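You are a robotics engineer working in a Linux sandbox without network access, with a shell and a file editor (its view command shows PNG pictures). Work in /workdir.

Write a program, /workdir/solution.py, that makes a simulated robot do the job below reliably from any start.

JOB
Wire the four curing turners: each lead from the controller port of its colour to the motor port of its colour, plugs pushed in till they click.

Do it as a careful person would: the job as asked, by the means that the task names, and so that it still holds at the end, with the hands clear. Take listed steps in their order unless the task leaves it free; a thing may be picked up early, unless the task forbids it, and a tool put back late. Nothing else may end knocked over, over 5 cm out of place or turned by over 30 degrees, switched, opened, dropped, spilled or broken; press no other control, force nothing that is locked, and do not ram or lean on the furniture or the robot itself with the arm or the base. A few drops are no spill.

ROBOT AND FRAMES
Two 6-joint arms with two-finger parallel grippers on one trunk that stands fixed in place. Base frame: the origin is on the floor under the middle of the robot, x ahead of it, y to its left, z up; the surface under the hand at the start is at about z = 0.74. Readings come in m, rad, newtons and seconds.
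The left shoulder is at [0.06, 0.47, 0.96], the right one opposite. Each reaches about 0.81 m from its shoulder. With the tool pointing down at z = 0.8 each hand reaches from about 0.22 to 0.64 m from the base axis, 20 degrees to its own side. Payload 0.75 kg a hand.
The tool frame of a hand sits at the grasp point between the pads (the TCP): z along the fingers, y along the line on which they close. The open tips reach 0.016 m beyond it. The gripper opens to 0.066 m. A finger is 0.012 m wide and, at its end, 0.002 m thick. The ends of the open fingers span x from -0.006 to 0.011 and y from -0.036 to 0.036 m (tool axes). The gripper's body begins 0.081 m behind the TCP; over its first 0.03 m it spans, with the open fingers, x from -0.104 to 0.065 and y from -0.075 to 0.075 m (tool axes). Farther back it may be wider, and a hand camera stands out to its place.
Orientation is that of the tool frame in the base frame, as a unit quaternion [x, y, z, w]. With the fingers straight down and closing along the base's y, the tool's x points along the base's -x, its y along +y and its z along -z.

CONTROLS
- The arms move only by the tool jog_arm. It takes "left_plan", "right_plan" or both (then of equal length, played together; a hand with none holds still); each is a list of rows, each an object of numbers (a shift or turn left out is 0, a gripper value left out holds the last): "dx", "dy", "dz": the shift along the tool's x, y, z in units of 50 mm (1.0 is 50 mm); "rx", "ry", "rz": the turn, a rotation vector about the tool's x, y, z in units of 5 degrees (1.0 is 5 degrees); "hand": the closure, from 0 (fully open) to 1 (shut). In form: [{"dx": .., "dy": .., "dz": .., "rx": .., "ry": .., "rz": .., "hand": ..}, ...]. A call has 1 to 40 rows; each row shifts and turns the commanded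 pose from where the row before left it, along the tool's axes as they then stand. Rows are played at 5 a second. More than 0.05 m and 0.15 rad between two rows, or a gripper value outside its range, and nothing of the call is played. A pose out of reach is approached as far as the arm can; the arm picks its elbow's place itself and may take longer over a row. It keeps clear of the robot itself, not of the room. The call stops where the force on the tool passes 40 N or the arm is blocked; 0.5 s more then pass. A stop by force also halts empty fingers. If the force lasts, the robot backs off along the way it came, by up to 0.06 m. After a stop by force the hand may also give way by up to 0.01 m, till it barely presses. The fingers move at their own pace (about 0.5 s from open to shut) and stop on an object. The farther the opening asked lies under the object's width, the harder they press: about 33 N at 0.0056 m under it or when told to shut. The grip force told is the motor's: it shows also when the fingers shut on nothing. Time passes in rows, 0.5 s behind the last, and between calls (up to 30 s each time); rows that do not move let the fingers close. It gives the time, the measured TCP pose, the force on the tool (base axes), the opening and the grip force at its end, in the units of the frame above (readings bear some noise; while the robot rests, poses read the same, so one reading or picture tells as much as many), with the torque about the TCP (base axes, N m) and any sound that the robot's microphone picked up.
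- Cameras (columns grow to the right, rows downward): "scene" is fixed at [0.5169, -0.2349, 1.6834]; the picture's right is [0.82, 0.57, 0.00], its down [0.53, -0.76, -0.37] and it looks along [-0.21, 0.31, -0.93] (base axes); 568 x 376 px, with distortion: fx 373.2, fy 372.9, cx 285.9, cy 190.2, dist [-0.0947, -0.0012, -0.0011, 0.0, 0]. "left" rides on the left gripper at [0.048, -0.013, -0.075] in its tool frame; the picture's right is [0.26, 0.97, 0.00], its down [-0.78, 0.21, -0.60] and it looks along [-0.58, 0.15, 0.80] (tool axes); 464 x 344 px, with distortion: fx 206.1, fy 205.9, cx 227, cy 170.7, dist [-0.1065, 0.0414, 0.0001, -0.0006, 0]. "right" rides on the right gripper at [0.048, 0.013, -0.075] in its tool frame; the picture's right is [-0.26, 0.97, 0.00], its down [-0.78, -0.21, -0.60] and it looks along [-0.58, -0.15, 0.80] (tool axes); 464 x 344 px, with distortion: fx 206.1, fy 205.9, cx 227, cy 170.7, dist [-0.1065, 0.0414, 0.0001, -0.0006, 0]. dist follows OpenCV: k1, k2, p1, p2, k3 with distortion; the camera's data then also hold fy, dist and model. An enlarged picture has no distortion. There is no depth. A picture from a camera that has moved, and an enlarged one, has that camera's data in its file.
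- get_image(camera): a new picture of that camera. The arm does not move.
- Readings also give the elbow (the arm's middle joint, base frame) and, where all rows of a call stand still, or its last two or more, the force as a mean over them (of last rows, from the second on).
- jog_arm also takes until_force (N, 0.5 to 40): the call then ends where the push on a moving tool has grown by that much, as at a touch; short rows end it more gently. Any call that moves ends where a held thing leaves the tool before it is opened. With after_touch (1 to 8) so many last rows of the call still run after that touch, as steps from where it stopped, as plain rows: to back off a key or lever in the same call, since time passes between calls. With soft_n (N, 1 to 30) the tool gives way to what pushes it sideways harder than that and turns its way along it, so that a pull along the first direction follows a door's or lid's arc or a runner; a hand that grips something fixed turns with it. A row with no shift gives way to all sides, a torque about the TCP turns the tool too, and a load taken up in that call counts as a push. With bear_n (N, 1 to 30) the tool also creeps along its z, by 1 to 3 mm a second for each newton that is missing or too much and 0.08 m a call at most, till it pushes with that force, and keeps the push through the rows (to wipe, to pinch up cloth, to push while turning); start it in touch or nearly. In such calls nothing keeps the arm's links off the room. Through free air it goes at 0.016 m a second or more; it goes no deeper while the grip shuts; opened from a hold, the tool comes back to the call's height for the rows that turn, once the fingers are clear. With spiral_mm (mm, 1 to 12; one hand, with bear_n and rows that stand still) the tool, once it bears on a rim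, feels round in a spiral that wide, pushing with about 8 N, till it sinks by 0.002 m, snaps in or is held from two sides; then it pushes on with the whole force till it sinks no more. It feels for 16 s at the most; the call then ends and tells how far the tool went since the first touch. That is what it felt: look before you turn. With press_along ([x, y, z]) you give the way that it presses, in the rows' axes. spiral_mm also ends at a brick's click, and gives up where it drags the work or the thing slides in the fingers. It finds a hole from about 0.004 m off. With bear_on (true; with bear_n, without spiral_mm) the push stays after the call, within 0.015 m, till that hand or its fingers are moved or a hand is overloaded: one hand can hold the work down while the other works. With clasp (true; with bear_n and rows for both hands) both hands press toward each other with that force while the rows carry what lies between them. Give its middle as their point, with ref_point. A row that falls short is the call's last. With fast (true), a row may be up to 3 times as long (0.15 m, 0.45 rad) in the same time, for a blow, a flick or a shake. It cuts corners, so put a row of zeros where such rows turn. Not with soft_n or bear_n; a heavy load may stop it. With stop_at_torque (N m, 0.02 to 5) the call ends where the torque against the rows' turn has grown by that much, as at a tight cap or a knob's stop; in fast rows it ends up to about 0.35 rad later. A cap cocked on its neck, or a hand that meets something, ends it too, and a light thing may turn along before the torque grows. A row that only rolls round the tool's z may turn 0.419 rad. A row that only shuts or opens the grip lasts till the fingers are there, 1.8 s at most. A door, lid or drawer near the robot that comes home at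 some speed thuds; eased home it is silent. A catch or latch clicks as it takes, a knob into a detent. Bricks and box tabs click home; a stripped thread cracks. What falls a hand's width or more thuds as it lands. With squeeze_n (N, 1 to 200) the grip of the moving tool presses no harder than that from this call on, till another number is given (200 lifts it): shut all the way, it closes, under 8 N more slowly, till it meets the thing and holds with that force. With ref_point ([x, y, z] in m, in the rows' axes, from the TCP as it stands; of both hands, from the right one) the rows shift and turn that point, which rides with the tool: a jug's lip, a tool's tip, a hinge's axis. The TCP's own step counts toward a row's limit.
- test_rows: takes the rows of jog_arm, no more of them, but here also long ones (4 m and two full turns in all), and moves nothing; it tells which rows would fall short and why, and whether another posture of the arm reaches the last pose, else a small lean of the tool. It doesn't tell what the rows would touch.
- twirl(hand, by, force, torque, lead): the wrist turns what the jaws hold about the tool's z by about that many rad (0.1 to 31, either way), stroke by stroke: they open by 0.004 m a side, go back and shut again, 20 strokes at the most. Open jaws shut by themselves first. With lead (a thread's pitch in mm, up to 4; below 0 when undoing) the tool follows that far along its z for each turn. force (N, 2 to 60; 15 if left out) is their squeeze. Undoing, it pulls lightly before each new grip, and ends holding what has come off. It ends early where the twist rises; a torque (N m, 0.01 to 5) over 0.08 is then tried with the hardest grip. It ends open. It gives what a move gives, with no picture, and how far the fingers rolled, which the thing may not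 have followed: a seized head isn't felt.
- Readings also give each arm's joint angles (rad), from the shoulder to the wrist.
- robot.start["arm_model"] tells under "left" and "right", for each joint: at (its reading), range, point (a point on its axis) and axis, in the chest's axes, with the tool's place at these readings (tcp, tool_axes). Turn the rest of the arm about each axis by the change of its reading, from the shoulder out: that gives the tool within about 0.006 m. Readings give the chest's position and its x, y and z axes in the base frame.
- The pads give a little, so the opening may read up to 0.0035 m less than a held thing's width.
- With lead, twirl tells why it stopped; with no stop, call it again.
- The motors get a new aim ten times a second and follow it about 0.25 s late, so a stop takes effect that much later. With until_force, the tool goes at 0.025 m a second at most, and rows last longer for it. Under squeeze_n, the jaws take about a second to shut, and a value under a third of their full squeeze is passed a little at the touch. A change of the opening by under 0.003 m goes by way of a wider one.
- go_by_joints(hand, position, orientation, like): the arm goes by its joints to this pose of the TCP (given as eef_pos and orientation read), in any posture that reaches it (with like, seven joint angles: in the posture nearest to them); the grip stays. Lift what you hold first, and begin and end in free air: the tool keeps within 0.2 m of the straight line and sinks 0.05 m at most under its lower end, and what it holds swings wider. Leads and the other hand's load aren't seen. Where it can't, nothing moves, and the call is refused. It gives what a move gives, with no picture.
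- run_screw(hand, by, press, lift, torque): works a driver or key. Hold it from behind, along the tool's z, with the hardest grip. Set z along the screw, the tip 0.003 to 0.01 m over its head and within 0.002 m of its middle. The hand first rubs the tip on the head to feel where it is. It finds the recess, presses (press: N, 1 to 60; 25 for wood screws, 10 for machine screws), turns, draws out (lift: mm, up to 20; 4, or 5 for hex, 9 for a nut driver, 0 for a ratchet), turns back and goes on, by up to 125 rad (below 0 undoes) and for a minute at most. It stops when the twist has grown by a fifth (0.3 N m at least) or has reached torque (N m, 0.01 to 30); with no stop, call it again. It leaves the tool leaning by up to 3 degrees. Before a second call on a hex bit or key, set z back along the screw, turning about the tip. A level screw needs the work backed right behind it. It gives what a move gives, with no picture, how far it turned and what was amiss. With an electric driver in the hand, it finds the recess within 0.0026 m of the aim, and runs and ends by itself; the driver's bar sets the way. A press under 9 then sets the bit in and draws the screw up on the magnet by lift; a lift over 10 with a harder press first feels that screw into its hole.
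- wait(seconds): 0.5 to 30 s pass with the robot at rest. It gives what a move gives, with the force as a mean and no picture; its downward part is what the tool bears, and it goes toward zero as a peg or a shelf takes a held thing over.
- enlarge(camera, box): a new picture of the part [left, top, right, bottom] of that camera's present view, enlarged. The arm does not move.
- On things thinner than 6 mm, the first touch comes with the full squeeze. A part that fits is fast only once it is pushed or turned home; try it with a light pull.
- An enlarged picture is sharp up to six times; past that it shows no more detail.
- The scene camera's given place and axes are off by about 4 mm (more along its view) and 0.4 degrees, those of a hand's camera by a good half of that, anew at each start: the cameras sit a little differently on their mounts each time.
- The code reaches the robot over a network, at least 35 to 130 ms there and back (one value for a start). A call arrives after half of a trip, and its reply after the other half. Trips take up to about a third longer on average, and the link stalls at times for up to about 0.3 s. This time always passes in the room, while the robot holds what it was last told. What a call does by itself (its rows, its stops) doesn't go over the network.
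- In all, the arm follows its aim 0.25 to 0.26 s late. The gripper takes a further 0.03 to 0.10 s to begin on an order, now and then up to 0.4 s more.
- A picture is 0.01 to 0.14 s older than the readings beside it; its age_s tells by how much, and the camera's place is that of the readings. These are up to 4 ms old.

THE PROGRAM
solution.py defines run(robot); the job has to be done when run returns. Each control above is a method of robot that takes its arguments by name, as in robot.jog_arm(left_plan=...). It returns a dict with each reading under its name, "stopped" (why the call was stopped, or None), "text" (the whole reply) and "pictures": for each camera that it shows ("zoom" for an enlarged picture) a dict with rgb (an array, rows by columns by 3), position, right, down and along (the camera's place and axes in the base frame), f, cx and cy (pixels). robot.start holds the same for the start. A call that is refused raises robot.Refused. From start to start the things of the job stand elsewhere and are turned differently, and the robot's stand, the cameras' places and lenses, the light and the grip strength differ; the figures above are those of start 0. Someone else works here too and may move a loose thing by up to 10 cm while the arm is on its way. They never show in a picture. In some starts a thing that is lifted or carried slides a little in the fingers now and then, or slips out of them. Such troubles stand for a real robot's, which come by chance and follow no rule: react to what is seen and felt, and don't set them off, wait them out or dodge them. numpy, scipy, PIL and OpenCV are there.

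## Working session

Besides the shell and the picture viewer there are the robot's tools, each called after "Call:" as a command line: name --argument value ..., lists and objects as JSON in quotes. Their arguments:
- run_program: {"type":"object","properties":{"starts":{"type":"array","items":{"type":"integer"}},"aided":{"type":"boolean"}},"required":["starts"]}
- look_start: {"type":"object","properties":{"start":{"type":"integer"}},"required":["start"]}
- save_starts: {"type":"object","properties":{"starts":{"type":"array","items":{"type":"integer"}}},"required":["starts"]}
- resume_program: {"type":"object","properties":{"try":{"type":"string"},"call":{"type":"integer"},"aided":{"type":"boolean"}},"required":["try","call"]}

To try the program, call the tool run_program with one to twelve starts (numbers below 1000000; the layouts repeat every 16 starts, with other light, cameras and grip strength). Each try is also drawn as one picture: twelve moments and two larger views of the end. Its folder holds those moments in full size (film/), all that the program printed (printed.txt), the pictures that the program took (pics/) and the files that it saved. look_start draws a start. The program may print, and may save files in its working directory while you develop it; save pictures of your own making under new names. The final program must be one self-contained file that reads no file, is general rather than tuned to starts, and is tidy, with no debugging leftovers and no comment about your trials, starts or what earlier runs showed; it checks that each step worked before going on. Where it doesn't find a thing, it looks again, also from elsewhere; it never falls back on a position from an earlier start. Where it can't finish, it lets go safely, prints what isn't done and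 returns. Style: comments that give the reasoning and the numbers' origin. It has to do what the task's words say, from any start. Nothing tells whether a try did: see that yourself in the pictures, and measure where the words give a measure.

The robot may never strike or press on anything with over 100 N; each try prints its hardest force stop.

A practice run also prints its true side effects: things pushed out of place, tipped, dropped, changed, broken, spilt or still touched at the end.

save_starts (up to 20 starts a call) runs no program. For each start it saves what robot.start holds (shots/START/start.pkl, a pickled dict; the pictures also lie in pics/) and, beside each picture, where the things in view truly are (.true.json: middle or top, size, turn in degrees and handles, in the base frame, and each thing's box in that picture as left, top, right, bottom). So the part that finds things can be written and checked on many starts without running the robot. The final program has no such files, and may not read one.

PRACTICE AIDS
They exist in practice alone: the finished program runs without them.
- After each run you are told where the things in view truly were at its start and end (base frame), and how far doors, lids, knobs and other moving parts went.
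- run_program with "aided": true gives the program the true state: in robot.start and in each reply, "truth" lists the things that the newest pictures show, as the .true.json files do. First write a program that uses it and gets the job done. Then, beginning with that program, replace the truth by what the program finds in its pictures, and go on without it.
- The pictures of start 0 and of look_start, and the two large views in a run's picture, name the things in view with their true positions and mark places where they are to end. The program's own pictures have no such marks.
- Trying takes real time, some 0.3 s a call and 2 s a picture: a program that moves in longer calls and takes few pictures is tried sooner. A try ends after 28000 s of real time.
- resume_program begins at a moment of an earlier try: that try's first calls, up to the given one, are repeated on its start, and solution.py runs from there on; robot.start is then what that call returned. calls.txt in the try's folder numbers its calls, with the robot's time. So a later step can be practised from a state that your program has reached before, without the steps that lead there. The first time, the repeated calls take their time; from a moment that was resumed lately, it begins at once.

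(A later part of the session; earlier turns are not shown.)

```bash
cd /workdir; cat p4_table.py; cat p6_job.py
```

```text
# ---------------------------------------------------------------- the rig and the table

# The chart's cells are 1 mm; it spans the table before the ports and to the right of the rig.
CHART_CORNER, CHART_CELLS = np.array([0.17, -0.85]), (530, 1350)
CABLE_RADIUS = 2.25 * MM
CABLE_LENGTH = 0.32
REAR = BODY[0] / 2 + BOOT_LENGTH
# 'share' is how much of its outline was seen; 0 stands for a plug supposed where its cable goes out of sight.
Plug = namedtuple('Plug', 'colour pose share')


class Rig:
    """The row of ports and which of them hold a plug. Its frame has x into the faces and y to the left."""

    def __init__(self, ports):
        self.ports, self.filled = ports, set()
        self.row = level(np.mean([port[:3, 3] for port in ports.values()], axis=0),
                         np.mean([heading_of(port) for port in ports.values()]))
        # A motor's foot reaches 45 mm beyond its port.
        self.right_end = min(map(self.across, ports.values())) - 0.045

    def local(self, points):
        return (points - self.row[:3, 3]) @ self.row[:3, :3]

    def across(self, pose):
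        return self.local(pose[:3, 3])[1]

    def spot(self, depth, across, heading=0.0):
        """A plug's pose on the table, this far before the faces and to the left of the rig's middle."""
        return self.row @ level([-depth, across, LYING_Z - self.row[2, 3]], heading)

    def clearance(self, points):
        """How far these points lie before the rig or to its right."""
        local = self.local(points)
        return np.maximum(-local[..., 0], self.right_end - local[..., 1])

    def seat(self, name):
        """A plug's pose when it is home in this port."""
        return self.ports[name] @ frame([-BODY[0] / 2, 0, 0])

    def seats(self, colour):
        return [self.seat(name) for name in self.filled if name[0] == colour]

    def free_ports(self, colour):
        """From right to left."""
        names = [name for name in self.ports if name[0] == colour and name not in self.filled]
        return sorted(names, key=lambda name: self.across(self.ports[name]))


def cells(points):
    """Chart places, as (column, row), of points in the base frame."""
    return ((np.asarray(points)[..., :2] - CHART_CORNER) / MM)[..., ::-1]


def patch(pose, xs, ys):
    """A level grid of points in this frame, 1 mm apart, over these ranges of its x and y."""
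    x, y = np.meshgrid(np.arange(*xs, MM), np.arange(*ys, MM), indexing='ij')
    return carry(pose, np.stack([x, y, 0 * x], -1))


def stamp(image, project, pose, value, margin):
    """Fill a plug's shape in an image, with a margin in pixels."""
    for part in PLUG_PARTS:
        hull = np.int32(np.rint(cv2.convexHull(np.float32(project(carry(pose, part))))))
        cv2.fillConvexPoly(image, hull, value)
        cv2.polylines(image, [hull], True, value, int(2 * margin) + 1)


def flat(pose, height=None):
    """The pose with its tilt taken out."""
    return level([*pose[:2, 3], pose[2, 3] if height is None else height], heading_of(pose))


def lying_plug(view, colour, place):
    """The plug that best explains a thick patch of colour at this place on the table."""
    guesses = match_plug(view, colour, [level(place, h) for h in np.arange(-180, 180, 15) * DEG], 12 * MM)
    # Only the boot tells its front from its back, so the best guess that points the other way is tried too.
    ways = [guesses[0], next(guess for guess in guesses if guess[:3, 0] @ guesses[0][:3, 0] < -0.9)]
    best = Plug(colour, guesses[0], 0.0)
    # It lies flat, or else across a cable, or on an edge because its own cable is twisted.
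    for roll, guess in product([None, 0, 30 * DEG, -30 * DEG], ways):
        if best.share > 0.88 or (roll is not None and best.share < 0.25):
            break
        prior = frame(view.on_plane(view.project(guess[:3, 3]), LYING_Z + 4 * MM * (roll is not None)), guess[:3, :3])
        if roll is None:
            # The arm's height is known to some millimetres only.
            pose, share = fit_plug(view, colour, prior, prior, [0.01, 0.01, 0.003, 3 * DEG, 4 * DEG, 15 * DEG])
        else:
            prior = tipped(prior, roll=roll)
            pose, share = fit_plug(view, colour, prior, prior, [0.01, 0.01, 0.006, 15 * DEG, 12 * DEG, 15 * DEG])
            share -= 0.08
        if share > best.share:
            best = Plug(colour, pose, share)
    return best


class Chart:
    """The table from above: the loose plugs, and where cables and other thick things lie."""

    def __init__(self, views, rig):
        self.rig, self.plugs = rig, []
        self.cables, self.lumps = ({colour: np.zeros(CHART_CELLS, np.float32) for colour in COLOURS} for _ in range(2))
        for view in views:
            self.add(view)
        for plug in self.plugs:
            # What another view shows of a known plug, some millimetres off, is not a second thing.
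            stamp(self.lumps[plug.colour], cells, plug.pose, 0, 12)
        self.solid = np.max(list(self.lumps.values()), axis=0)
        for plug in self.plugs:
            stamp(self.solid, cells, plug.pose, 1, 0)
        self.any_cable = np.max(list(self.cables.values()), axis=0)

    def add(self, view):
        corners = cells(view.on_plane(view.size * np.array([[0, 0], [0, 1], [1, 0], [1, 1]]), TABLE_Z))
        low = np.clip(corners.min(0)[::-1], 0, np.array(CHART_CELLS) - 20).astype(int)
        high = np.clip(corners.max(0)[::-1], low + 20, CHART_CELLS).astype(int)
        window = np.s_[low[0]:high[0], low[1]:high[1]]
        grid = patch(frame([*CHART_CORNER, LYING_Z]), *np.column_stack([low, high - 0.5]) * MM)
        pixels, cable_pixels = (view.project(grid - [0, 0, sink]) for sink in (0, BODY[2] / 2 - CABLE_RADIUS))
        seen = view.shows(pixels) & (self.rig.clearance(grid) > 2 * MM)
        for colour in COLOURS:
            rest = view.paint(colour).copy()
            for seat in self.rig.seats(colour):
                if view.shows(view.project(seat[:3, 3]), -60):
                    stamp(rest, view.project, seat, 0, 5 * MM * view.scale(seat[:3, 3]))
            mask = np.uint8((sample(rest, pixels) > 0.5) & seen)
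            # A cable that lies over a plug is counted as part of it.
            covered = sample(view.other_paint(colour), pixels) > 0.1
            mask |= cv2.morphologyEx(mask, cv2.MORPH_CLOSE, np.ones((9, 9))) & covered
            thickness = cv2.distanceTransform(mask, cv2.DIST_L2, 5)
            # A body is 14.5 mm thick; two cables side by side make 9 mm.
            for _ in range(6 if self.rig.free_ports(colour) else 0):
                cell = np.unravel_index(thickness.argmax(), thickness.shape)
                if thickness[cell] < 4.5:
                    break
                cv2.circle(thickness, (int(cell[1]), int(cell[0])), 12, 0, -1)
                plug = lying_plug(view, colour, grid[cell])
                if plug.share > 0.55 and self.rig.clearance(plug.pose[:3, 3]) > 4 * MM:
                    self.keep(plug)
                    stamp(rest, view.project, plug.pose, 0, 1.5 * MM * view.scale(plug.pose[:3, 3]))
                    stamp(thickness, lambda points: cells(points) - low[::-1], plug.pose, 0, 2)
            lumps = cv2.morphologyEx(sample(rest, pixels) * seen, cv2.MORPH_OPEN, np.ones((10, 10)))
            for layer, found in ((self.cables[colour], sample(rest, cable_pixels) * seen), (self.lumps[colour], lumps)):
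                layer[window] = np.maximum(layer[window], found)

    def keep(self, plug):
        """Two views of one plug disagree by less than its length; the clearer one counts."""
        twins = [p for p in self.plugs if p.colour == plug.colour and distance(p.pose, plug.pose) < 15 * MM]
        if all(plug.share > twin.share for twin in twins):
            self.plugs = [p for p in self.plugs if not any(p is twin for twin in twins)] + [plug]

    def loose(self, colour):
        """A lead's plugs, one for each of its free ports at the most, from right to left."""
        wanted = len(self.rig.free_ports(colour))
        plugs = sorted((p for p in self.plugs if p.colour == colour), key=lambda p: -p.share)[:wanted]
        if len(plugs) < wanted:
            plugs += self.hidden_end(colour, self.rig.seats(colour) + [p.pose for p in plugs])
        return sorted(plugs, key=lambda p: self.rig.across(p.pose))

    def hidden_end(self, colour, known):
        """A list with the plug supposed at the cable's far end from the known plug, or an empty one."""
        # Widened, the cable runs on under those that cross it.
        track = cv2.dilate(np.uint8(self.cables[colour] > 0.3), np.ones((9, 9)))[::3, ::3]
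        if not track.any():
            return []
        start = cells(carry(known[0], [-REAR, 0, 0])) / 3 if known else np.median(np.argwhere(track), axis=0)[::-1]
        reached = cv2.circle(np.zeros_like(track), tuple(map(int, start)), 15, 1, -1) & track
        fronts = []
        while (front := cv2.dilate(reached, np.ones((3, 3))) & track & ~reached).any():
            fronts.append(CHART_CORNER + np.argwhere(front) * 3 * MM)
            reached |= front
        if len(fronts) < 10:
            return []
        end = fronts[-1][0]
        last, earlier = (f[np.linalg.norm(f - end, axis=1) < 0.04].mean(0) for f in (fronts[-2], fronts[-8]))
        pose = level([*last, LYING_Z], np.arctan2(*(last - earlier)[::-1])) @ frame([REAR, 0, 0])
        return [Plug(colour, pose, 0.0)]

    @staticmethod
    def area(layer, pose, xs, ys):
        """Square millimetres covered in two strips, at these distances on either side of a frame's x axis."""
        return sum(float(sample(layer, cells(patch(pose, xs, (low + MM / 2, high)))).sum())
                   for low, high in (ys, (-ys[1], -ys[0])))

    def clutter(self, colour):
        """What a plug of this lead should not be laid on."""
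        layers = [layer * (0.3 if other == colour else 1) for other, layer in self.cables.items()]
        return np.max(layers + [3 * self.solid], axis=0)

    def follow(self, plug, length):
        """Frames along a plug's cable, 4 mm apart, each heading toward the plug."""
        pose, frames, lost = flat(plug.pose) @ frame([-REAR, 0, 0]), [], 0
        turns = np.array([0, 8, -8, 16, -16, 26, -26]) * DEG
        for _ in range(int(length / (4 * MM))):
            options = [pose @ level([0, 0, 0], turn) for turn in turns]
            cover = [self.area(self.cables[plug.colour], o, (-13 * MM, -3 * MM), (0, 2 * MM)) / 40 - 0.3 * abs(t)
                     for o, t in zip(options, turns)]
            # Another cable may hide it for some steps.
            lost = lost + 1 if max(cover) < 0.3 else 0
            if lost > 6:
                break
            pose = options[int(np.argmax(cover))] @ frame([-4 * MM, 0, 0])
            frames.append((pose, not lost))
        return [(4 * MM * (i + 1), pose) for i, (pose, seen) in enumerate(frames) if seen]
# ---------------------------------------------------------------- the job

# A lead's ends can lie this far apart before its stiff cable pulls hard.
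SLACK_SPAN = 0.26
# A wired lead's loop reaches this far from the faces.
LOOP_DEPTH = 0.21
# The whole job takes 13 moves if none goes wrong.
MOST_MOVES = 45
# 'turn' ranks the errands, in the units of a grasp's cost; with no port, the plug is only set aside.
Errand = namedtuple('Errand', 'turn plug port goal')


class Job:
    """Wires the leads from right to left, each into a stretch of table that has been cleared for it.

    A lead wired over a loose plug would trap it. So the leads of the left motors are first drawn aside, to the
    free table right of the rig, and come back past the finished ones. Each move is chosen from a new look.
    """

    def __init__(self, arms, rig):
        self.arms, self.rig, self.chart = arms, rig, None
        self.order = sorted((colour for colour in COLOURS if len(rig.free_ports(colour)) == 2),
                            key=lambda colour: rig.across(rig.ports[colour, 'controller']))
        self.late = [colour for colour in self.order if rig.across(rig.ports[colour, 'motor']) > 0]
        self.begun, self.misses, self.laid, self.pops = set(), [], [], 0

    def stand_back(self, lean=20 * DEG, aside=0.0):
        """From here the faces lie just clear of the fingers in the pictures, and 0.26 m of table before them."""
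        x, y = self.rig.row[0, 3] - 0.335, self.rig.row[1, 3] + aside
        move_both(self.arms, {
            'left': facing_down(self.arms['left'], [x, 0.2 + aside, 1.17], lean, np.arctan2(y - aside - 0.08, 0.5)),
            'right': facing_down(self.arms['right'], [x, y - 0.35, 1.17], lean)})

    def look(self, lean, aside):
        self.stand_back(lean, aside)
        self.chart = Chart([self.arms[name].look([left, 0, left + 230, 172])
                            for name, left in (('left', 112), ('right', 214), ('right', 10))], self.rig)

    def covers(self, colour, plug):
        """Whether this lead is yet to be wired and would then lie on a plug of another."""
        x, y, _ = self.rig.local(plug.pose[:3, 3])
        ends = [self.rig.across(self.rig.ports[colour, kind]) for kind in ('motor', 'controller')]
        return (colour != plug.colour and bool(self.rig.free_ports(colour)) and -x < LOOP_DEPTH + 0.04
                and min(ends) - 0.05 < y < max(ends) + 0.05)

    def in_the_way(self, plug):
        return (plug.colour in self.late and plug.colour not in self.begun
                and any(self.covers(colour, plug) for colour in self.order if colour not in self.late))

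    def to_port(self, turn, plug, port):
        return Errand(turn, plug, port, self.rig.spot(LANE_DEPTH, self.rig.across(self.rig.ports[port])))

    def errands(self):
        """What could be done next. A plug carried past its partner twists the cable, so that ranks 7 later."""
        rig = self.rig
        for number, colour in enumerate(self.order):
            plugs, ports = self.chart.loose(colour), rig.free_ports(colour)
            if any(map(self.in_the_way, plugs)):
                # The lead that is needed last goes first and farthest. Its right plug leads and the other trails.
                depth = 0.10 - 0.2 * self.late.index(colour)
                led = rig.across(plugs[0].pose) < rig.right_end - 0.25
                if not led:
                    yield Errand(-3 * number, plugs[0], None, rig.spot(depth, rig.right_end - 0.37))
                yield Errand(-3 * number + 7 * (not led), plugs[-1], None, rig.spot(depth, rig.right_end - 0.13))
                continue
            turn = (10 * (number + 1) + 20 * (colour in self.late) - 12 * (len(ports) == 1)
                    + 13 * any(self.covers(colour, plug) for plug in self.chart.plugs))
            if len(plugs) < len(ports):
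                ports.sort(key=lambda port: port[1] != 'motor')
            # The right plug goes to the right port; the motor's plug has farther to go and leads the way.
            for plug, port in zip(plugs, ports):
                yield self.to_port(turn + 7 * (len(ports) == 2 and port[1] != 'motor'), plug, port)

    def takers(self, port):
        """The arms that reach this port, or the place for setting aside."""
        return [arm for arm in self.arms.values()
                if (can_push(arm, self.rig.ports[port], USUAL_HOLD) if port else arm.side < 0)]

    def port_cost(self, arm, port):
        roll, stretch = roll_for(arm, self.rig.ports[port], USUAL_HOLD)
        return abs(roll) + 15 * max(0, stretch - EASY_STRETCH)

    def choose(self):
        """The next errand with its arm and grasp, or None if no plug is to be had."""
        least, best = np.inf, None
        for errand in sorted(self.errands(), key=lambda errand: errand.turn):
            for arm in self.arms.values():
                grasp = errand.turn < least and best_grasp(arm, errand.plug, self.chart, self.misses)
                if not grasp:
                    continue
                cost = errand.turn + grasp.cost
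                if arm not in self.takers(errand.port):
                    # It has to pass the plug on by way of the table, and shouldn't do so again and again.
                    cost += 2 + sum(giver is arm and port == errand.port for giver, port, _ in self.laid)
                elif errand.port:
                    cost += self.port_cost(arm, errand.port)
                if cost < least:
                    least, best = cost, (errand, arm, grasp)
        return best

    def spots_toward(self, errand):
        """Places and headings for laying a plug down, as (cost, depth, across, heading)."""
        rig, plug = self.rig, errand.plug
        seats = rig.seats(plug.colour)
        others = [p.pose for p in self.chart.loose(plug.colour) if distance(p.pose, plug.pose) > 0.02]
        partner = (seats + others + [plug.pose])[0]
        for depth, across in product(np.arange(-0.14, 0.22, 0.015), np.arange(rig.right_end - 0.42, 0.25, 0.015)):
            spot = rig.spot(depth, across)
            if rig.clearance(spot[:3, 3]) < 0.09 or spot[0, 3] < 0.29:
                continue
            cost = 4 * distance(spot, errand.goal) + sum(15 * max(0, distance(spot, s) - SLACK_SPAN) for s in seats)
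            cost += sum(port == errand.port and distance(spot, used) < 0.02 for _, port, used in self.laid)
            # The springy cable stays put as a V: the farther apart its plugs, the more they point outward.
            apart = across - rig.across(partner)
            natural = np.sign(apart) * np.clip(5 * (abs(apart) - 0.06), 0, 55 * DEG)
            for heading in np.arange(-150, 151, 25) * DEG:
                yield cost + 0.6 * (heading - natural) ** 2, depth, across, heading

    def best_spot(self, arm, errand, held):
        """A clear spot toward the goal where this arm can lay the plug and one of the takers can pick it up."""
        rig, chart, takers = self.rig, self.chart, self.takers(errand.port)
        clutter = chart.clutter(errand.plug.colour)
        least, best = np.inf, flat(errand.plug.pose, LYING_Z)
        for cost, *place in sorted(self.spots_toward(errand)):
            if cost > least:
                break
            spot = rig.spot(*place)
            cost += strain(arm, laying(spot, held), rig)
            if cost < least:
                cost += min([strain(taker, laying(spot, USUAL_HOLD), rig) for taker in takers] + [5.0])
            if cost < least:
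                cost += (chart.area(clutter, spot, (-0.03, 0.03), (0, 0.022)) / 300
                         + chart.area(chart.solid, spot, (-0.05, 0.04), (0, 0.035)) / 400)
            if cost < least:
                least, best = cost, spot
        return best

    def deliver(self, arm, errand, held):
        """Plug in the held plug or, failing that, lay it down where it can be taken again."""
        rig, port, colour = self.rig, errand.port, errand.plug.colour
        tried = bool(port) and can_push(arm, rig.ports[port], held)
        if tried:
            beyond = laying(rig.spot(0.19, 0.27, 30 * DEG), held)
            if colour in self.late and not rig.seats(colour) and strain(arm, beyond, rig) < np.inf:
                # Its partner trails 0.3 m behind and has to come clear of the wired loops on the right.
                travel(arm, rig, beyond)
            clicked, held = plug_in(arm, rig, port, held)
            if clicked:
                print(f'  clicked into the {port[1]}')
                rig.filled.add(port)
                return
        if has_plug(arm):
            spot = self.best_spot(arm, errand, held)
            self.laid.append((arm, port, spot))
            put_down(arm, rig, held, spot)
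            return
        print(f'  the {colour} plug slipped out of the fingers')
        let_go(arm, 0.028)
        if tried:
            self.check([port])

    def check(self, ports):
        """Look at these ports from near, and see to a plug that has come out or is not quite home."""
        rig = self.rig
        for arm in self.arms.values():
            own = [port for port in ports if arm is min(self.arms.values(), key=lambda a: self.port_cost(a, port))]
            if own:
                self.stand_back()
            for port in sorted(own, key=lambda port: rig.across(rig.ports[port])):
                seen, out = inspect(arm, rig, port)
                # Before the catch, a plug stands out by 5 mm. Where the picture doesn't tell, its click counts.
                if out is None or (out < 3 * MM if port in rig.filled else out == np.inf):
                    continue
                print(f'the {port[0]} plug is not home in the {port[1]}')
                rig.filled.discard(port)
                if out < np.inf and press_home(arm, seen, out):
                    rig.filled.add(port)
                elif has_plug(arm):
                    self.deliver(arm, self.to_port(0, Plug(port[0], rig.seat(port), 1.0), port), USUAL_HOLD)
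        self.pops = sum(arm.pops for arm in self.arms.values())

    def move(self, errand, arm, grasp):
        print(f'{arm.name} hand takes the {errand.plug.colour} plug', 'to the ' + errand.port[1] if errand.port else 'aside')
        seen = look_closely(arm, errand.plug, grasp, self.rig, self.misses)
        if seen is None:
            self.misses.append(grasp.spot)
            return
        plug, grasp = seen
        if errand.port:
            self.begun.add(plug.colour)
        if grasp.cable:
            draw_out(arm, plug, grasp, self.chart)
        elif (held := pick(arm, plug, grasp, self.rig)) is not None:
            self.deliver(arm, errand, held)
            return
        self.misses.append(grasp.spot)

    def wired(self):
        return not any(map(self.rig.free_ports, self.order))

    def wire(self):
        # Where a look shows nothing to take, the next is from elsewhere: (lean, shift to the left).
        outlooks = [(20 * DEG, 0.0), (8 * DEG, -0.06), (28 * DEG, 0.06)]
        idle = 0
        for _ in range(MOST_MOVES):
            self.look(*outlooks[idle])
            choice = self.choose()
            if choice:
                self.move(*choice)
            idle = 0 if choice else idle + 1
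            if self.wired() or sum(arm.pops for arm in self.arms.values()) > self.pops:
                self.check(sorted(self.rig.filled))
            if self.wired() or idle == len(outlooks):
                break
        self.stand_back()


def set_down(arm, rig):
    """Whatever the hand holds goes back on the table."""
    if has_plug(arm) or has_cable(arm):
        put_down(arm, rig, USUAL_HOLD, rig.spot(LANE_DEPTH, rig.across(arm.pose)))


def run(robot):
    arms = {name: Arm(robot, name) for name in SIDE}
    rig = None
    try:
        move_both(arms, {name: parking(arm) for name, arm in arms.items()})
        ports = survey_ports(arms)
        if ports:
            rig = Rig(ports)
            Job(arms, rig).wire()
    except robot.Refused as refusal:
        print(f'a call was refused: {refusal}')
        for arm in arms.values() if rig else ():
            set_down(arm, rig)
    undone = [f'{colour} {kind}' for colour, kind in product(COLOURS, ('controller', 'motor'))
              if rig is None or (colour, kind) not in rig.filled]
    print('not plugged in: ' + ', '.join(undone) if undone else 'all four leads are wired')
```

```bash
cd /workdir; cat p5_hands.py
```

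```text
# ---------------------------------------------------------------- taking hold

# Leaning, the hand keeps its body off the rig and its wrist nearer to the shoulder.
LEAN = 22 * DEG
RIG_TOP = 0.84
CARRY_Z = 0.88
LANE_DEPTH = 0.15
# The hand's cross-sections in the tool's frame, as (z, least x, greatest x, half the width), with the fingers
# 28 mm apart: the body, the rack the fingers run on, their middle and their tips.
HAND = np.array([[-0.11, -0.104, 0.065, 0.075], [-0.081, -0.03, 0.03, 0.075],
                 [-0.04, -0.015, 0.02, 0.04], [0.016, -0.006, 0.011, 0.016]])
HAND_CORNERS = np.array([[x, side * y, z] for z, *xs, y in HAND for x in xs for side in (-1, 1)]
                        + [[x, side * 0.035, -0.081] for x in (-0.104, 0.065) for side in (-1, 1)])
# 'spot' lies under the TCP, 'cable' is how far behind the plug its cable is pinched (0 for a hold on the body).
Grasp = namedtuple('Grasp', 'cost spot roll opening cable')


def on_table(spot, roll=0.0, opening=0.0, lean=LEAN):
    """The tool's pose over a spot with its lowest fingertip on the table."""
    tool = tool_pose([*spot[:2, 3], 0], heading_of(spot), lean, roll)
    tips = [[x, y, 0.016] for x in (-0.006, 0.011) for y in (-opening / 2, opening / 2)]
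    tool[2, 3] = TABLE_Z - carry(tool, tips)[:, 2].min()
    # Rolled, the fingertips would come down to one side of the spot.
    return frame(-spot[:3, 1] * (0.014 * tool[:3, 2] @ spot[:3, 1])) @ tool


# How a plug is meant to sit in the hand, in the tool's frame.
USUAL_HOLD = np.linalg.inv(on_table(frame([-4 * MM, 0, 0]))) @ frame([0, 0, LYING_Z])


def pitch_in_hand(held):
    """How far the plug's nose is tipped down from the usual."""
    return -np.arcsin(held[:3, 0] @ USUAL_HOLD[:3, 2])


def fit_to_push(held):
    """Whether the pads have enough of the plug's body, and their tips will stay off the port's face."""
    fingertip, pad = carry(np.linalg.inv(held), [[-0.006, 0, 0.016], [0.002, 0, 0.01]])
    return (held[:3, 0] @ USUAL_HOLD[:3, 0] > np.cos(16 * DEG) and fingertip[0] < BODY[0] / 2 - 1.5 * MM
            and pad[0] > -BODY[0] / 2 + 3 * MM and fingertip[2] < 2 * MM)


def knocks_plug(tool, rig):
    """Whether the hand, coming straight down to this pose, meets a plug that is home."""
    cores = [carry(rig.seat(name), [x, 0, -rise]) for name in rig.filled for x in (0.006, -0.006, -0.016)
             for rise in (0, 0.015, 0.03)]
    x, y, z = carry(np.linalg.inv(tool), np.reshape(cores, (-1, 3))).T
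    least, greatest, half = (np.interp(z, HAND[:, 0], column) for column in HAND[:, 1:].T)
    # Half a plug's width and 4 mm for the arm's error.
    margin = 11.5 * MM
    return np.any((z < 0.016 + margin) & (x > least - margin) & (x < greatest + margin) & (np.abs(y) < half + margin))


def strain(arm, tool, rig):
    """The cost of a pose for this arm: nothing if it is easy, endless if it is out of reach or touches the rig."""
    stretch = arm.stretch(tool)
    if stretch > FULL_STRETCH or abs(arm.twist(tool)) > 155 * DEG:
        return np.inf
    corners = carry(tool, HAND_CORNERS)
    # The robot's deck ends at x = 0.15.
    if (corners[:, 0].min() < 0.17 or np.any((rig.clearance(corners) < 12 * MM) & (corners[:, 2] < RIG_TOP + 5 * MM))
            or knocks_plug(tool, rig)):
        return np.inf
    return 0.5 * max(0, stretch - EASY_STRETCH) / (FULL_STRETCH - EASY_STRETCH)


def holds(plug, chart):
    """Places for the fingers round a plug or its cable, each with the cost of what lies in their way."""
    foreign = np.max([layer for colour, layer in chart.cables.items() if colour != plug.colour], axis=0)
    # The leaning fingers cover about 10 mm to either side of the TCP, and 6 mm outward from the pads.
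    span = (-10 * MM, 10 * MM)
    for along, opening in product((-4, 1, -9, 10, -16) if plug.share else (), (28 * MM, 22 * MM)):
        spot = flat(plug.pose) @ frame([along * MM, 0, 0])
        flanks = (9.5 * MM, opening / 2 + 6 * MM)
        cost = (chart.area(chart.solid, spot, span, flanks) / 8 + chart.area(foreign, spot, span, (0, 6 * MM)) / 10
                + chart.area(chart.any_cable, spot, span, flanks) / 250
                + 0.01 * abs(along + 4) + 0.3 * (opening < 25 * MM))
        # Only a hold near the middle is fit for pushing; any other costs a further move.
        yield Grasp(cost + 2 * (not -10 < along < 2), spot, 0.0, opening, 0.0)
    for cable, spot in chart.follow(plug, 0.14)[2::2]:
        opening = 16 * MM
        cost = (chart.area(chart.solid, spot, span, (0, opening / 2 + 6 * MM)) / 8
                + chart.area(foreign, spot, span, (0, opening / 2 + 3 * MM)) / 15
                + chart.area(chart.cables[plug.colour], spot, span, (6 * MM, opening / 2 + 3 * MM)) / 30)
        # The farther from the plug, the less it is known where the plug will come to lie.
        yield Grasp(cost + 3.5 + 12 * cable, spot @ frame([-3 * MM, 0, 0]), 0.0, opening, cable)


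def best_grasp(arm, plug, chart, misses):
    """This arm's cheapest grasp of a plug, or None; the places of earlier misses are shunned."""
    best = None
    for hold in holds(plug, chart):
        missed = sum(np.linalg.norm((miss - hold.spot)[:2, 3]) < 16 * MM for miss in misses)
        for turn, roll in product((0, np.pi), np.array([0, 12, -12]) * DEG):
            cost = hold.cost + 2 * missed + 0.6 * bool(roll) + bool(turn) * (0.5 if hold.cable else 2.5)
            if best and cost > best.cost:
                continue
            spot = hold.spot @ level([0, 0, 0], turn)
            cost += strain(arm, on_table(spot, roll, hold.opening), chart.rig)
            if cost < (best.cost if best else np.inf):
                best = hold._replace(cost=cost, spot=spot, roll=roll)
    return best


def raised(pose, height):
    return frame([0, 0, height]) @ pose


def at_height(pose, z):
    return raised(pose, z - pose[2, 3])


def hover(arm, tool, point, width):
    """Go to where the camera has a point in clear view, with the hand turned as in this pose."""
    # From 0.1 m up the camera sees the 0.12 m of table ahead of the fingers.
    pose = frame([*point[:2], tool[2, 3] + 0.10] + 0.055 * unit(tool[:3, 0] * [1, 1, 0]), tool[:3, :3])
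    way = [raised(pose, 0.04), pose] if arm.pose[2, 3] > pose[2, 3] + 0.04 else [pose]
    arm.move(*(arm.within_reach(pose, point) for pose in way), width=width, stride=0.04, rest=2)


def look_closely(arm, plug, grasp, rig, misses):
    """See a plug and its cable from near and choose the grasp anew; returns plug and grasp, or None."""
    for _ in range(2):
        behind = carry(plug.pose, [-0.012, 0, 0])
        hover(arm, on_table(grasp.spot, grasp.roll), (grasp.spot[:3, 3] + behind) / 2, grasp.opening)
        chart = Chart([arm.look_at([behind, carry(plug.pose, [-0.06, 0, 0]), grasp.spot[:3, 3]], 0.05)], rig)
        near = [p for p in chart.plugs if p.colour == plug.colour and distance(p.pose, plug.pose) < 0.035]
        if near:
            plug = min(near, key=lambda p: distance(p.pose, plug.pose))
        elif not plug.share or any(distance(miss, grasp.spot) < 0.02 for miss in misses):
            plug = plug._replace(share=0.0)
        else:
            print(f'  the {plug.colour} plug is not where it was seen')
            return None
        planned, grasp = grasp, best_grasp(arm, plug, chart, misses)
        if grasp is None:
            print(f'  the {plug.colour} plug is out of reach')
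            return None
        # A cable that hangs above the table seems to lie elsewhere, unless the camera looks along it.
        if distance(grasp.spot, planned.spot) < 0.03:
            break
    return plug, grasp


def come_down(arm, goal, height, width):
    """Stop this high over a goal. Friction leaves the first step some millimetres off, so the rest is asked again."""
    top = max(arm.pose[2, 3], goal[2, 3] + height + 0.04)
    arm.move(at_height(arm.pose, top), at_height(goal, top), raised(goal, height + 0.03), rest=0, width=width)
    arm.move(raised(goal, height + 0.012), rest=0)
    for above in (0.004, 0.0):
        arm.creep(raised(goal, height + above), (0, 0, -1))
        if np.linalg.norm((arm.pose - goal)[:2, 3]) < 1.2 * MM:
            break


def feel_down(arm, goal, beyond):
    """Lower the tool till it touches; returns how far above the goal it stopped."""
    for _ in range(3):
        # A joint that turns round can pass for a touch, so a stop too high up is tried again.
        arm.move(arm.shifted([0, 0, goal[2, 3] - beyond - arm.pose[2, 3]]), stride=0.005, rest=0, until_force=6)
        if arm.pose[2, 3] - goal[2, 3] < 4 * MM:
            break
    return arm.pose[2, 3] - goal[2, 3]


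def has_plug(arm):
    """The pads give, so a body reads 13.8 mm across its flats and up to 20 mm across its corners."""
    return 0.0115 < arm.width < 0.0205


def has_cable(arm):
    return 0.001 < arm.width < 0.008


def close_on(arm, goal, opening):
    """Set the fingertips on the table and shut them; tells whether they got down."""
    come_down(arm, goal, 0.02, opening)
    above = feel_down(arm, goal, 8 * MM)
    if above > 8 * MM:
        print(f'  a finger stopped {above / MM:.0f} mm above the table')
        return False
    arm.move(arm.shifted([0, 0, 1.5 * MM]), rest=0)
    arm.grip(0)
    return True


def let_go(arm, opening):
    arm.grip(opening)
    arm.move(arm.shifted([0, 0, 0.07]), rest=0)


def held_plug(view, arm, colour, held):
    """The plug's pose in the hand, without its roll about the barrel, or None if it is unclear."""
    tool, expected = np.linalg.inv(arm.pose), arm.pose @ held

    def hidden(points):
        """The finger on the camera's side hides that flank, but for its rear."""
        flank = -arm.side * (carry(tool, points)[:, 1] - held[1, 3]) > arm.width / 2 - 2.5 * MM
        return flank & (carry(np.linalg.inv(expected), points)[:, 0] > -12 * MM)

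    # A plug that stood on an edge is held across its corners, and the opening tells how far it is rolled.
    roll = np.interp(arm.width, [0.0145, 0.0175, 0.0195], np.array([0, 18, 40]) * DEG)
    guesses = [tipped(expected, pitch, way) for pitch in np.arange(-36, 37, 6) * DEG for way in {roll, -roll}]
    # The pads fix its heading; it can slide between them and tip.
    spread = [0.004] * 3 + [DEG + roll / 3, 6 * DEG, DEG]
    fits = [fit_plug(view, colour, guess, frame(expected[:3, 3], guess[:3, :3]), spread, hidden)
            for guess in match_plug(view, colour, guesses, 7 * MM)[:3]]
    plug, share = max(fits, key=lambda fit: fit[1])
    if share < 0.55:
        return None
    plug = tool @ plug
    if share > 0.7:
        arm.pad_offset += 0.3 * (plug[1, 3] - arm.pad_offset)
    up = unit(np.cross(plug[:3, 0], held[:3, 1]))
    return frame(plug[:3, 3], np.column_stack([plug[:3, 0], np.cross(up, plug[:3, 0]), up]))


def grasp_pose(arm, plug, grasp, lean=LEAN):
    # The plug's own height tells where the table lies in this arm's readings here.
    rise = np.clip(plug.pose[2, 3] - LYING_Z, -3 * MM, 2 * MM)
    return raised(on_table(grasp.spot, grasp.roll, grasp.opening, lean), rise) @ frame([0, -arm.pad_offset, 0])


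def pick(arm, plug, grasp, rig):
    """Take a plug up by its body; returns its pose in the hand, or None with the hand empty and above it."""
    held, lean = None, LEAN
    for last in (False, True):
        if not close_on(arm, grasp_pose(arm, plug, grasp, lean), grasp.opening):
            break
        held = np.linalg.inv(on_table(grasp.spot, lean=lean)) @ flat(plug.pose, LYING_Z)
        held = tipped(frame([0, arm.pad_offset, 0]) @ held, LEAN - lean)
        seen = held_plug(arm.look_at(carry(arm.pose, held[:3, 3]), 0.035), arm, plug.colour, held)
        # Too wide a hold that doesn't show a rolled plug has caught a cable beside it.
        if not has_plug(arm) or (arm.width > 0.0155 and seen is None):
            print(f'  the fingers closed to {arm.width / MM:.1f} mm, not on the {plug.colour} plug')
            break
        held = held if seen is None else seen
        # A twisted cable can hold the plug's nose in the air; the hand then leans to match and grips anew.
        lean -= np.clip(pitch_in_hand(held), -20 * DEG, 20 * DEG) * (held[:3, 0] @ USUAL_HOLD[:3, 0] > 0)
        if last or abs(lean - LEAN) < 10 * DEG or strain(arm, grasp_pose(arm, plug, grasp, lean), rig) == np.inf:
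            # A plug near the faces is drawn out from under the seated ones before it goes up.
            room = rig.clearance(carry(plug.pose, [[TIP, 0, 0], [-REAR, 0, 0]])).min()
            back = rig.row[:3, 0] * min(0, room - 0.05)
            arm.move(arm.shifted(back + [0, 0, 0.006]), at_height(arm.shifted(back), CARRY_Z), rest=0)
            return held
        arm.grip(grasp.opening)
    let_go(arm, grasp.opening)
    return None


def draw_out(arm, plug, grasp, chart):
    """Pinch a cable and draw it over the table till its plug lies in the open."""
    rig, tool = chart.rig, grasp_pose(arm, plug, grasp)
    clutter, away = chart.clutter(plug.colour), unit((grasp.spot - plug.pose)[:3, 3] * [1, 1, 0])

    def cost(shift):
        hand, spot = frame(shift) @ tool, frame(shift) @ flat(plug.pose)
        room = min(rig.clearance(spot[:3, 3]) - 0.09, spot[0, 3] - 0.29, 0.26 - rig.across(spot), 0)
        # A seated partner must not be pulled at; it comes out at 8 N.
        taut = sum(max(0, distance(hand, seat) - (CABLE_LENGTH - 0.04 - grasp.cable)) for seat in rig.seats(plug.colour))
        return (strain(arm, hand, rig) - 30 * room + 100 * taut + 1.5 * (1 - unit(shift) @ away)
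                + chart.area(clutter, spot, (-0.03, 0.03), (0, 0.022)) / 200)

    shift = min((length * level([0, 0, 0], heading)[:3, 0] for length in (0.05, 0.08, 0.11)
                 for heading in np.arange(0, 360, 20) * DEG), key=cost)
    if cost(shift) < np.inf and close_on(arm, tool, grasp.opening) and has_cable(arm):
        arm.move(arm.shifted([0, 0, 0.02]), arm.shifted(shift + [0, 0, 0.02]), arm.shifted(shift + [0, 0, 0.008]),
                 stride=0.012, rest=0)
    else:
        print(f'  no hold on the {plug.colour} cable')
    let_go(arm, grasp.opening)


def travel(arm, rig, goal):
    """Carry the held plug to above a goal. Sideways it goes along a lane, so the trailing plug keeps off the rig."""
    start, goal = at_height(arm.pose, CARRY_Z), at_height(goal, CARRY_Z)
    (start_x, start_y, _), (goal_x, goal_y, _) = rig.local(start[:3, 3]), rig.local(goal[:3, 3])
    way = [start, goal]
    if abs(goal_y - start_y) > 0.08:
        corners = ((start_x, 0.75 * start_y + 0.25 * goal_y), (goal_x, goal_y))
        way[1:1] = [at_height(frame(rig.spot(max(-x, LANE_DEPTH), y)[:3, 3], pose[:3, :3]), CARRY_Z)
                    for (x, y), pose in zip(corners, way)]
    arm.move(*way, stride=0.02, rest=0)


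def laying(spot, held):
    """The tool's pose that lays the held plug on a spot; the hand follows its tilt only in part."""
    pitch = pitch_in_hand(held)
    return spot @ np.linalg.inv(tipped(held, np.clip(pitch, -15 * DEG, 15 * DEG) - pitch))


def put_down(arm, rig, held, spot):
    goal = laying(spot, held)
    travel(arm, rig, goal)
    if has_plug(arm):
        arm.move(raised(goal, 0.025), stride=0.02, rest=0)
        arm.move(raised(goal, 0.015), rest=0)
        feel_down(arm, goal, 6 * MM)
    else:
        print('  it slipped out of the fingers')
    let_go(arm, 0.028)


# ---------------------------------------------------------------- plugging in

def facing(port, held, gap, roll):
    """The tool's pose that puts the held plug's tip this far before a port."""
    return port @ nudge([-TIP - gap, 0, 0, roll, 0, 0]) @ np.linalg.inv(held)


def roll_for(arm, port, held):
    """The least roll about the round barrel that brings a port within easy reach, and the stretch then."""
    for roll in np.arange(0, 25, 3) * DEG * -arm.side:
        stretch = arm.stretch(facing(port, held, -BARREL_LENGTH, roll))
        if stretch < EASY_STRETCH:
            break
    return roll, stretch


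def can_push(arm, port, held):
    return fit_to_push(held) and roll_for(arm, port, held)[1] < FULL_STRETCH


def sight(arm, colour, held, port):
    """Look between the fingers at the held plug and its port; either comes back as None if it is unclear."""
    view = arm.look_at(np.vstack([carry(port, PORT_MARKS), carry(arm.pose @ held, [[-REAR, 0, 0]])]), 0.012)
    seen, label, hole = fit_port(view, colour, port, [0.008] * 3 + [1.5 * DEG] * 3, 0.012)
    return held_plug(view, arm, colour, held), (seen if label > 0.35 and hole > 0.1 else None)


def tip_before(arm, held, port):
    """The held plug's tip in the port's frame."""
    return carry(np.linalg.inv(port) @ arm.pose @ held, [TIP, 0, 0])


def push_in(arm, held, port, roll):
    """Slide the barrel in as far as the catch, 4 mm deep, and press it home; tells whether it clicked."""
    clicks, axis = arm.clicks, port[:3, 0]
    for _ in range(2):
        if tip_before(arm, held, port)[0] < 2.5 * MM:
            arm.creep(facing(port, held, -4 * MM, roll), axis, carry(held, [TIP, 0, 0]))
    if tip_before(arm, held, port)[0] < 1.5 * MM:
        # The tip stands on the face, so it has to feel for the hole.
        arm.jog([{'dx': 0.0}] * 3, bear_n=6, spiral_mm=4, press_along=(axis @ arm.pose[:3, :3]).tolist())
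    return arm.clicks > clicks or (tip_before(arm, held, port)[0] > 1.5 * MM and arm.press(axis))


def leave_plug(arm):
    arm.grip(0.027)
    arm.move(arm.shifted([0, 0, 0.03]), arm.shifted([-0.02, 0, 0.08]), rest=0)


def back_off(arm, held, port):
    arm.move(arm.shifted(-(0.015 + max(0, tip_before(arm, held, port)[0])) * port[:3, 0]), stride=0.01, rest=0)


def line_up(arm, colour, held, port, roll):
    """Bring the plug's tip just before the hole, by sight; returns whether it is there, its hold and the port."""
    hole_seen = plug_seen = False
    for gap in (0.036, 0.022, 0.011):
        if gap > 0.02:
            arm.move(facing(port, held, gap, roll))
        else:
            arm.creep(facing(port, held, gap, roll), port[:3, 0], carry(held, [TIP, 0, 0]), rest=1)
        now, seen = sight(arm, colour, held, port)
        held, port = (held if now is None else now), (port if seen is None else seen)
        hole_seen, plug_seen = hole_seen or seen is not None, plug_seen or now is not None
        if not has_plug(arm) or not can_push(arm, port, held):
            return False, held, port
    if not (hole_seen and plug_seen):
        return False, held, port
    # The hole's funnel takes 2 mm of error.
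    for gap in (0.007, 0.004, 0.003):
        arm.creep(facing(port, held, gap, roll), port[:3, 0], carry(held, [TIP, 0, 0]))
        tip = tip_before(arm, held, port)
        if tip[0] > -6 * MM and np.linalg.norm(tip[1:]) < 0.8 * MM:
            break
    return True, held, port


def plug_in(arm, rig, name, held):
    """Push the held plug into a port till it clicks, and let go; returns whether it did, and the last hold."""
    colour, port = name[0], rig.ports[name]
    travel(arm, rig, facing(port, held, 0.05, roll_for(arm, port, held)[0]))
    for _ in range(3):
        if not has_plug(arm) or not can_push(arm, port, held):
            break
        roll, _ = roll_for(arm, port, held)
        arm.move(facing(port, held, 0.05, roll), rest=0)
        lined_up, held, port = line_up(arm, colour, held, port, roll)
        if not lined_up:
            print(f'  the {colour} plug is not lined up with its hole')
            continue
        if push_in(arm, held, port, roll):
            leave_plug(arm)
            return True, held
        print(f'  no click from the {colour} plug')
        back_off(arm, held, port)
    arm.move(facing(port, USUAL_HOLD, 0.05, 0), rest=0)
    return False, held


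def inspect(arm, rig, name):
    """Look at a port from near. Returns its pose as seen, and how far its plug stands out from home:
    endless if the hole is empty, None if the picture doesn't tell."""
    colour, seat = name[0], rig.seat(name)
    hover(arm, seat @ np.linalg.inv(USUAL_HOLD), seat[:3, 3], 0.04)
    view = arm.look_at(np.vstack([carry(rig.ports[name], PORT_MARKS), carry(seat, [[-REAR, 0, 0]])]), 0.02)
    spread = [0.004] * 3 + [1.5 * DEG] * 3
    port, label, _ = fit_port(view, colour, rig.ports[name], spread, 0.012, with_hole=False)
    if label < 0.4:
        return rig.ports[name], None
    # In the hole a plug can only slide and roll.
    guesses = [port @ nudge([-BODY[0] / 2 - out, 0, 0, roll, 0, 0])
               for out in np.arange(0, 9, 2) * MM for roll in np.arange(-30, 46, 15) * DEG]
    guess = match_plug(view, colour, guesses, 0)[0]
    plug, share = fit_plug(view, colour, guess, guess, [0.004, 0.0007, 0.0003, 15 * DEG, 3 * DEG, 3 * DEG])
    if share > 0.6:
        return port, -carry(np.linalg.inv(port), plug[:3, 3])[0] - BODY[0] / 2
    return port, np.inf if find_hole(view, port, 2 * MM * view.scale(port[:3, 3]))[1] > 0.2 else None


def press_home(arm, port, out):
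    """Grip a plug that stands out of its port and push; tells whether it clicked. If not, it is drawn out."""
    goal = facing(port, USUAL_HOLD, out - BARREL_LENGTH, roll_for(arm, port, USUAL_HOLD)[0])
    come_down(arm, goal @ frame([0, -arm.pad_offset, 0]), 0, 0.026)
    arm.grip(0)
    if not has_plug(arm):
        leave_plug(arm)
        return False
    if arm.press(port[:3, 0]):
        leave_plug(arm)
        return True
    back_off(arm, USUAL_HOLD, port)
    return False
```

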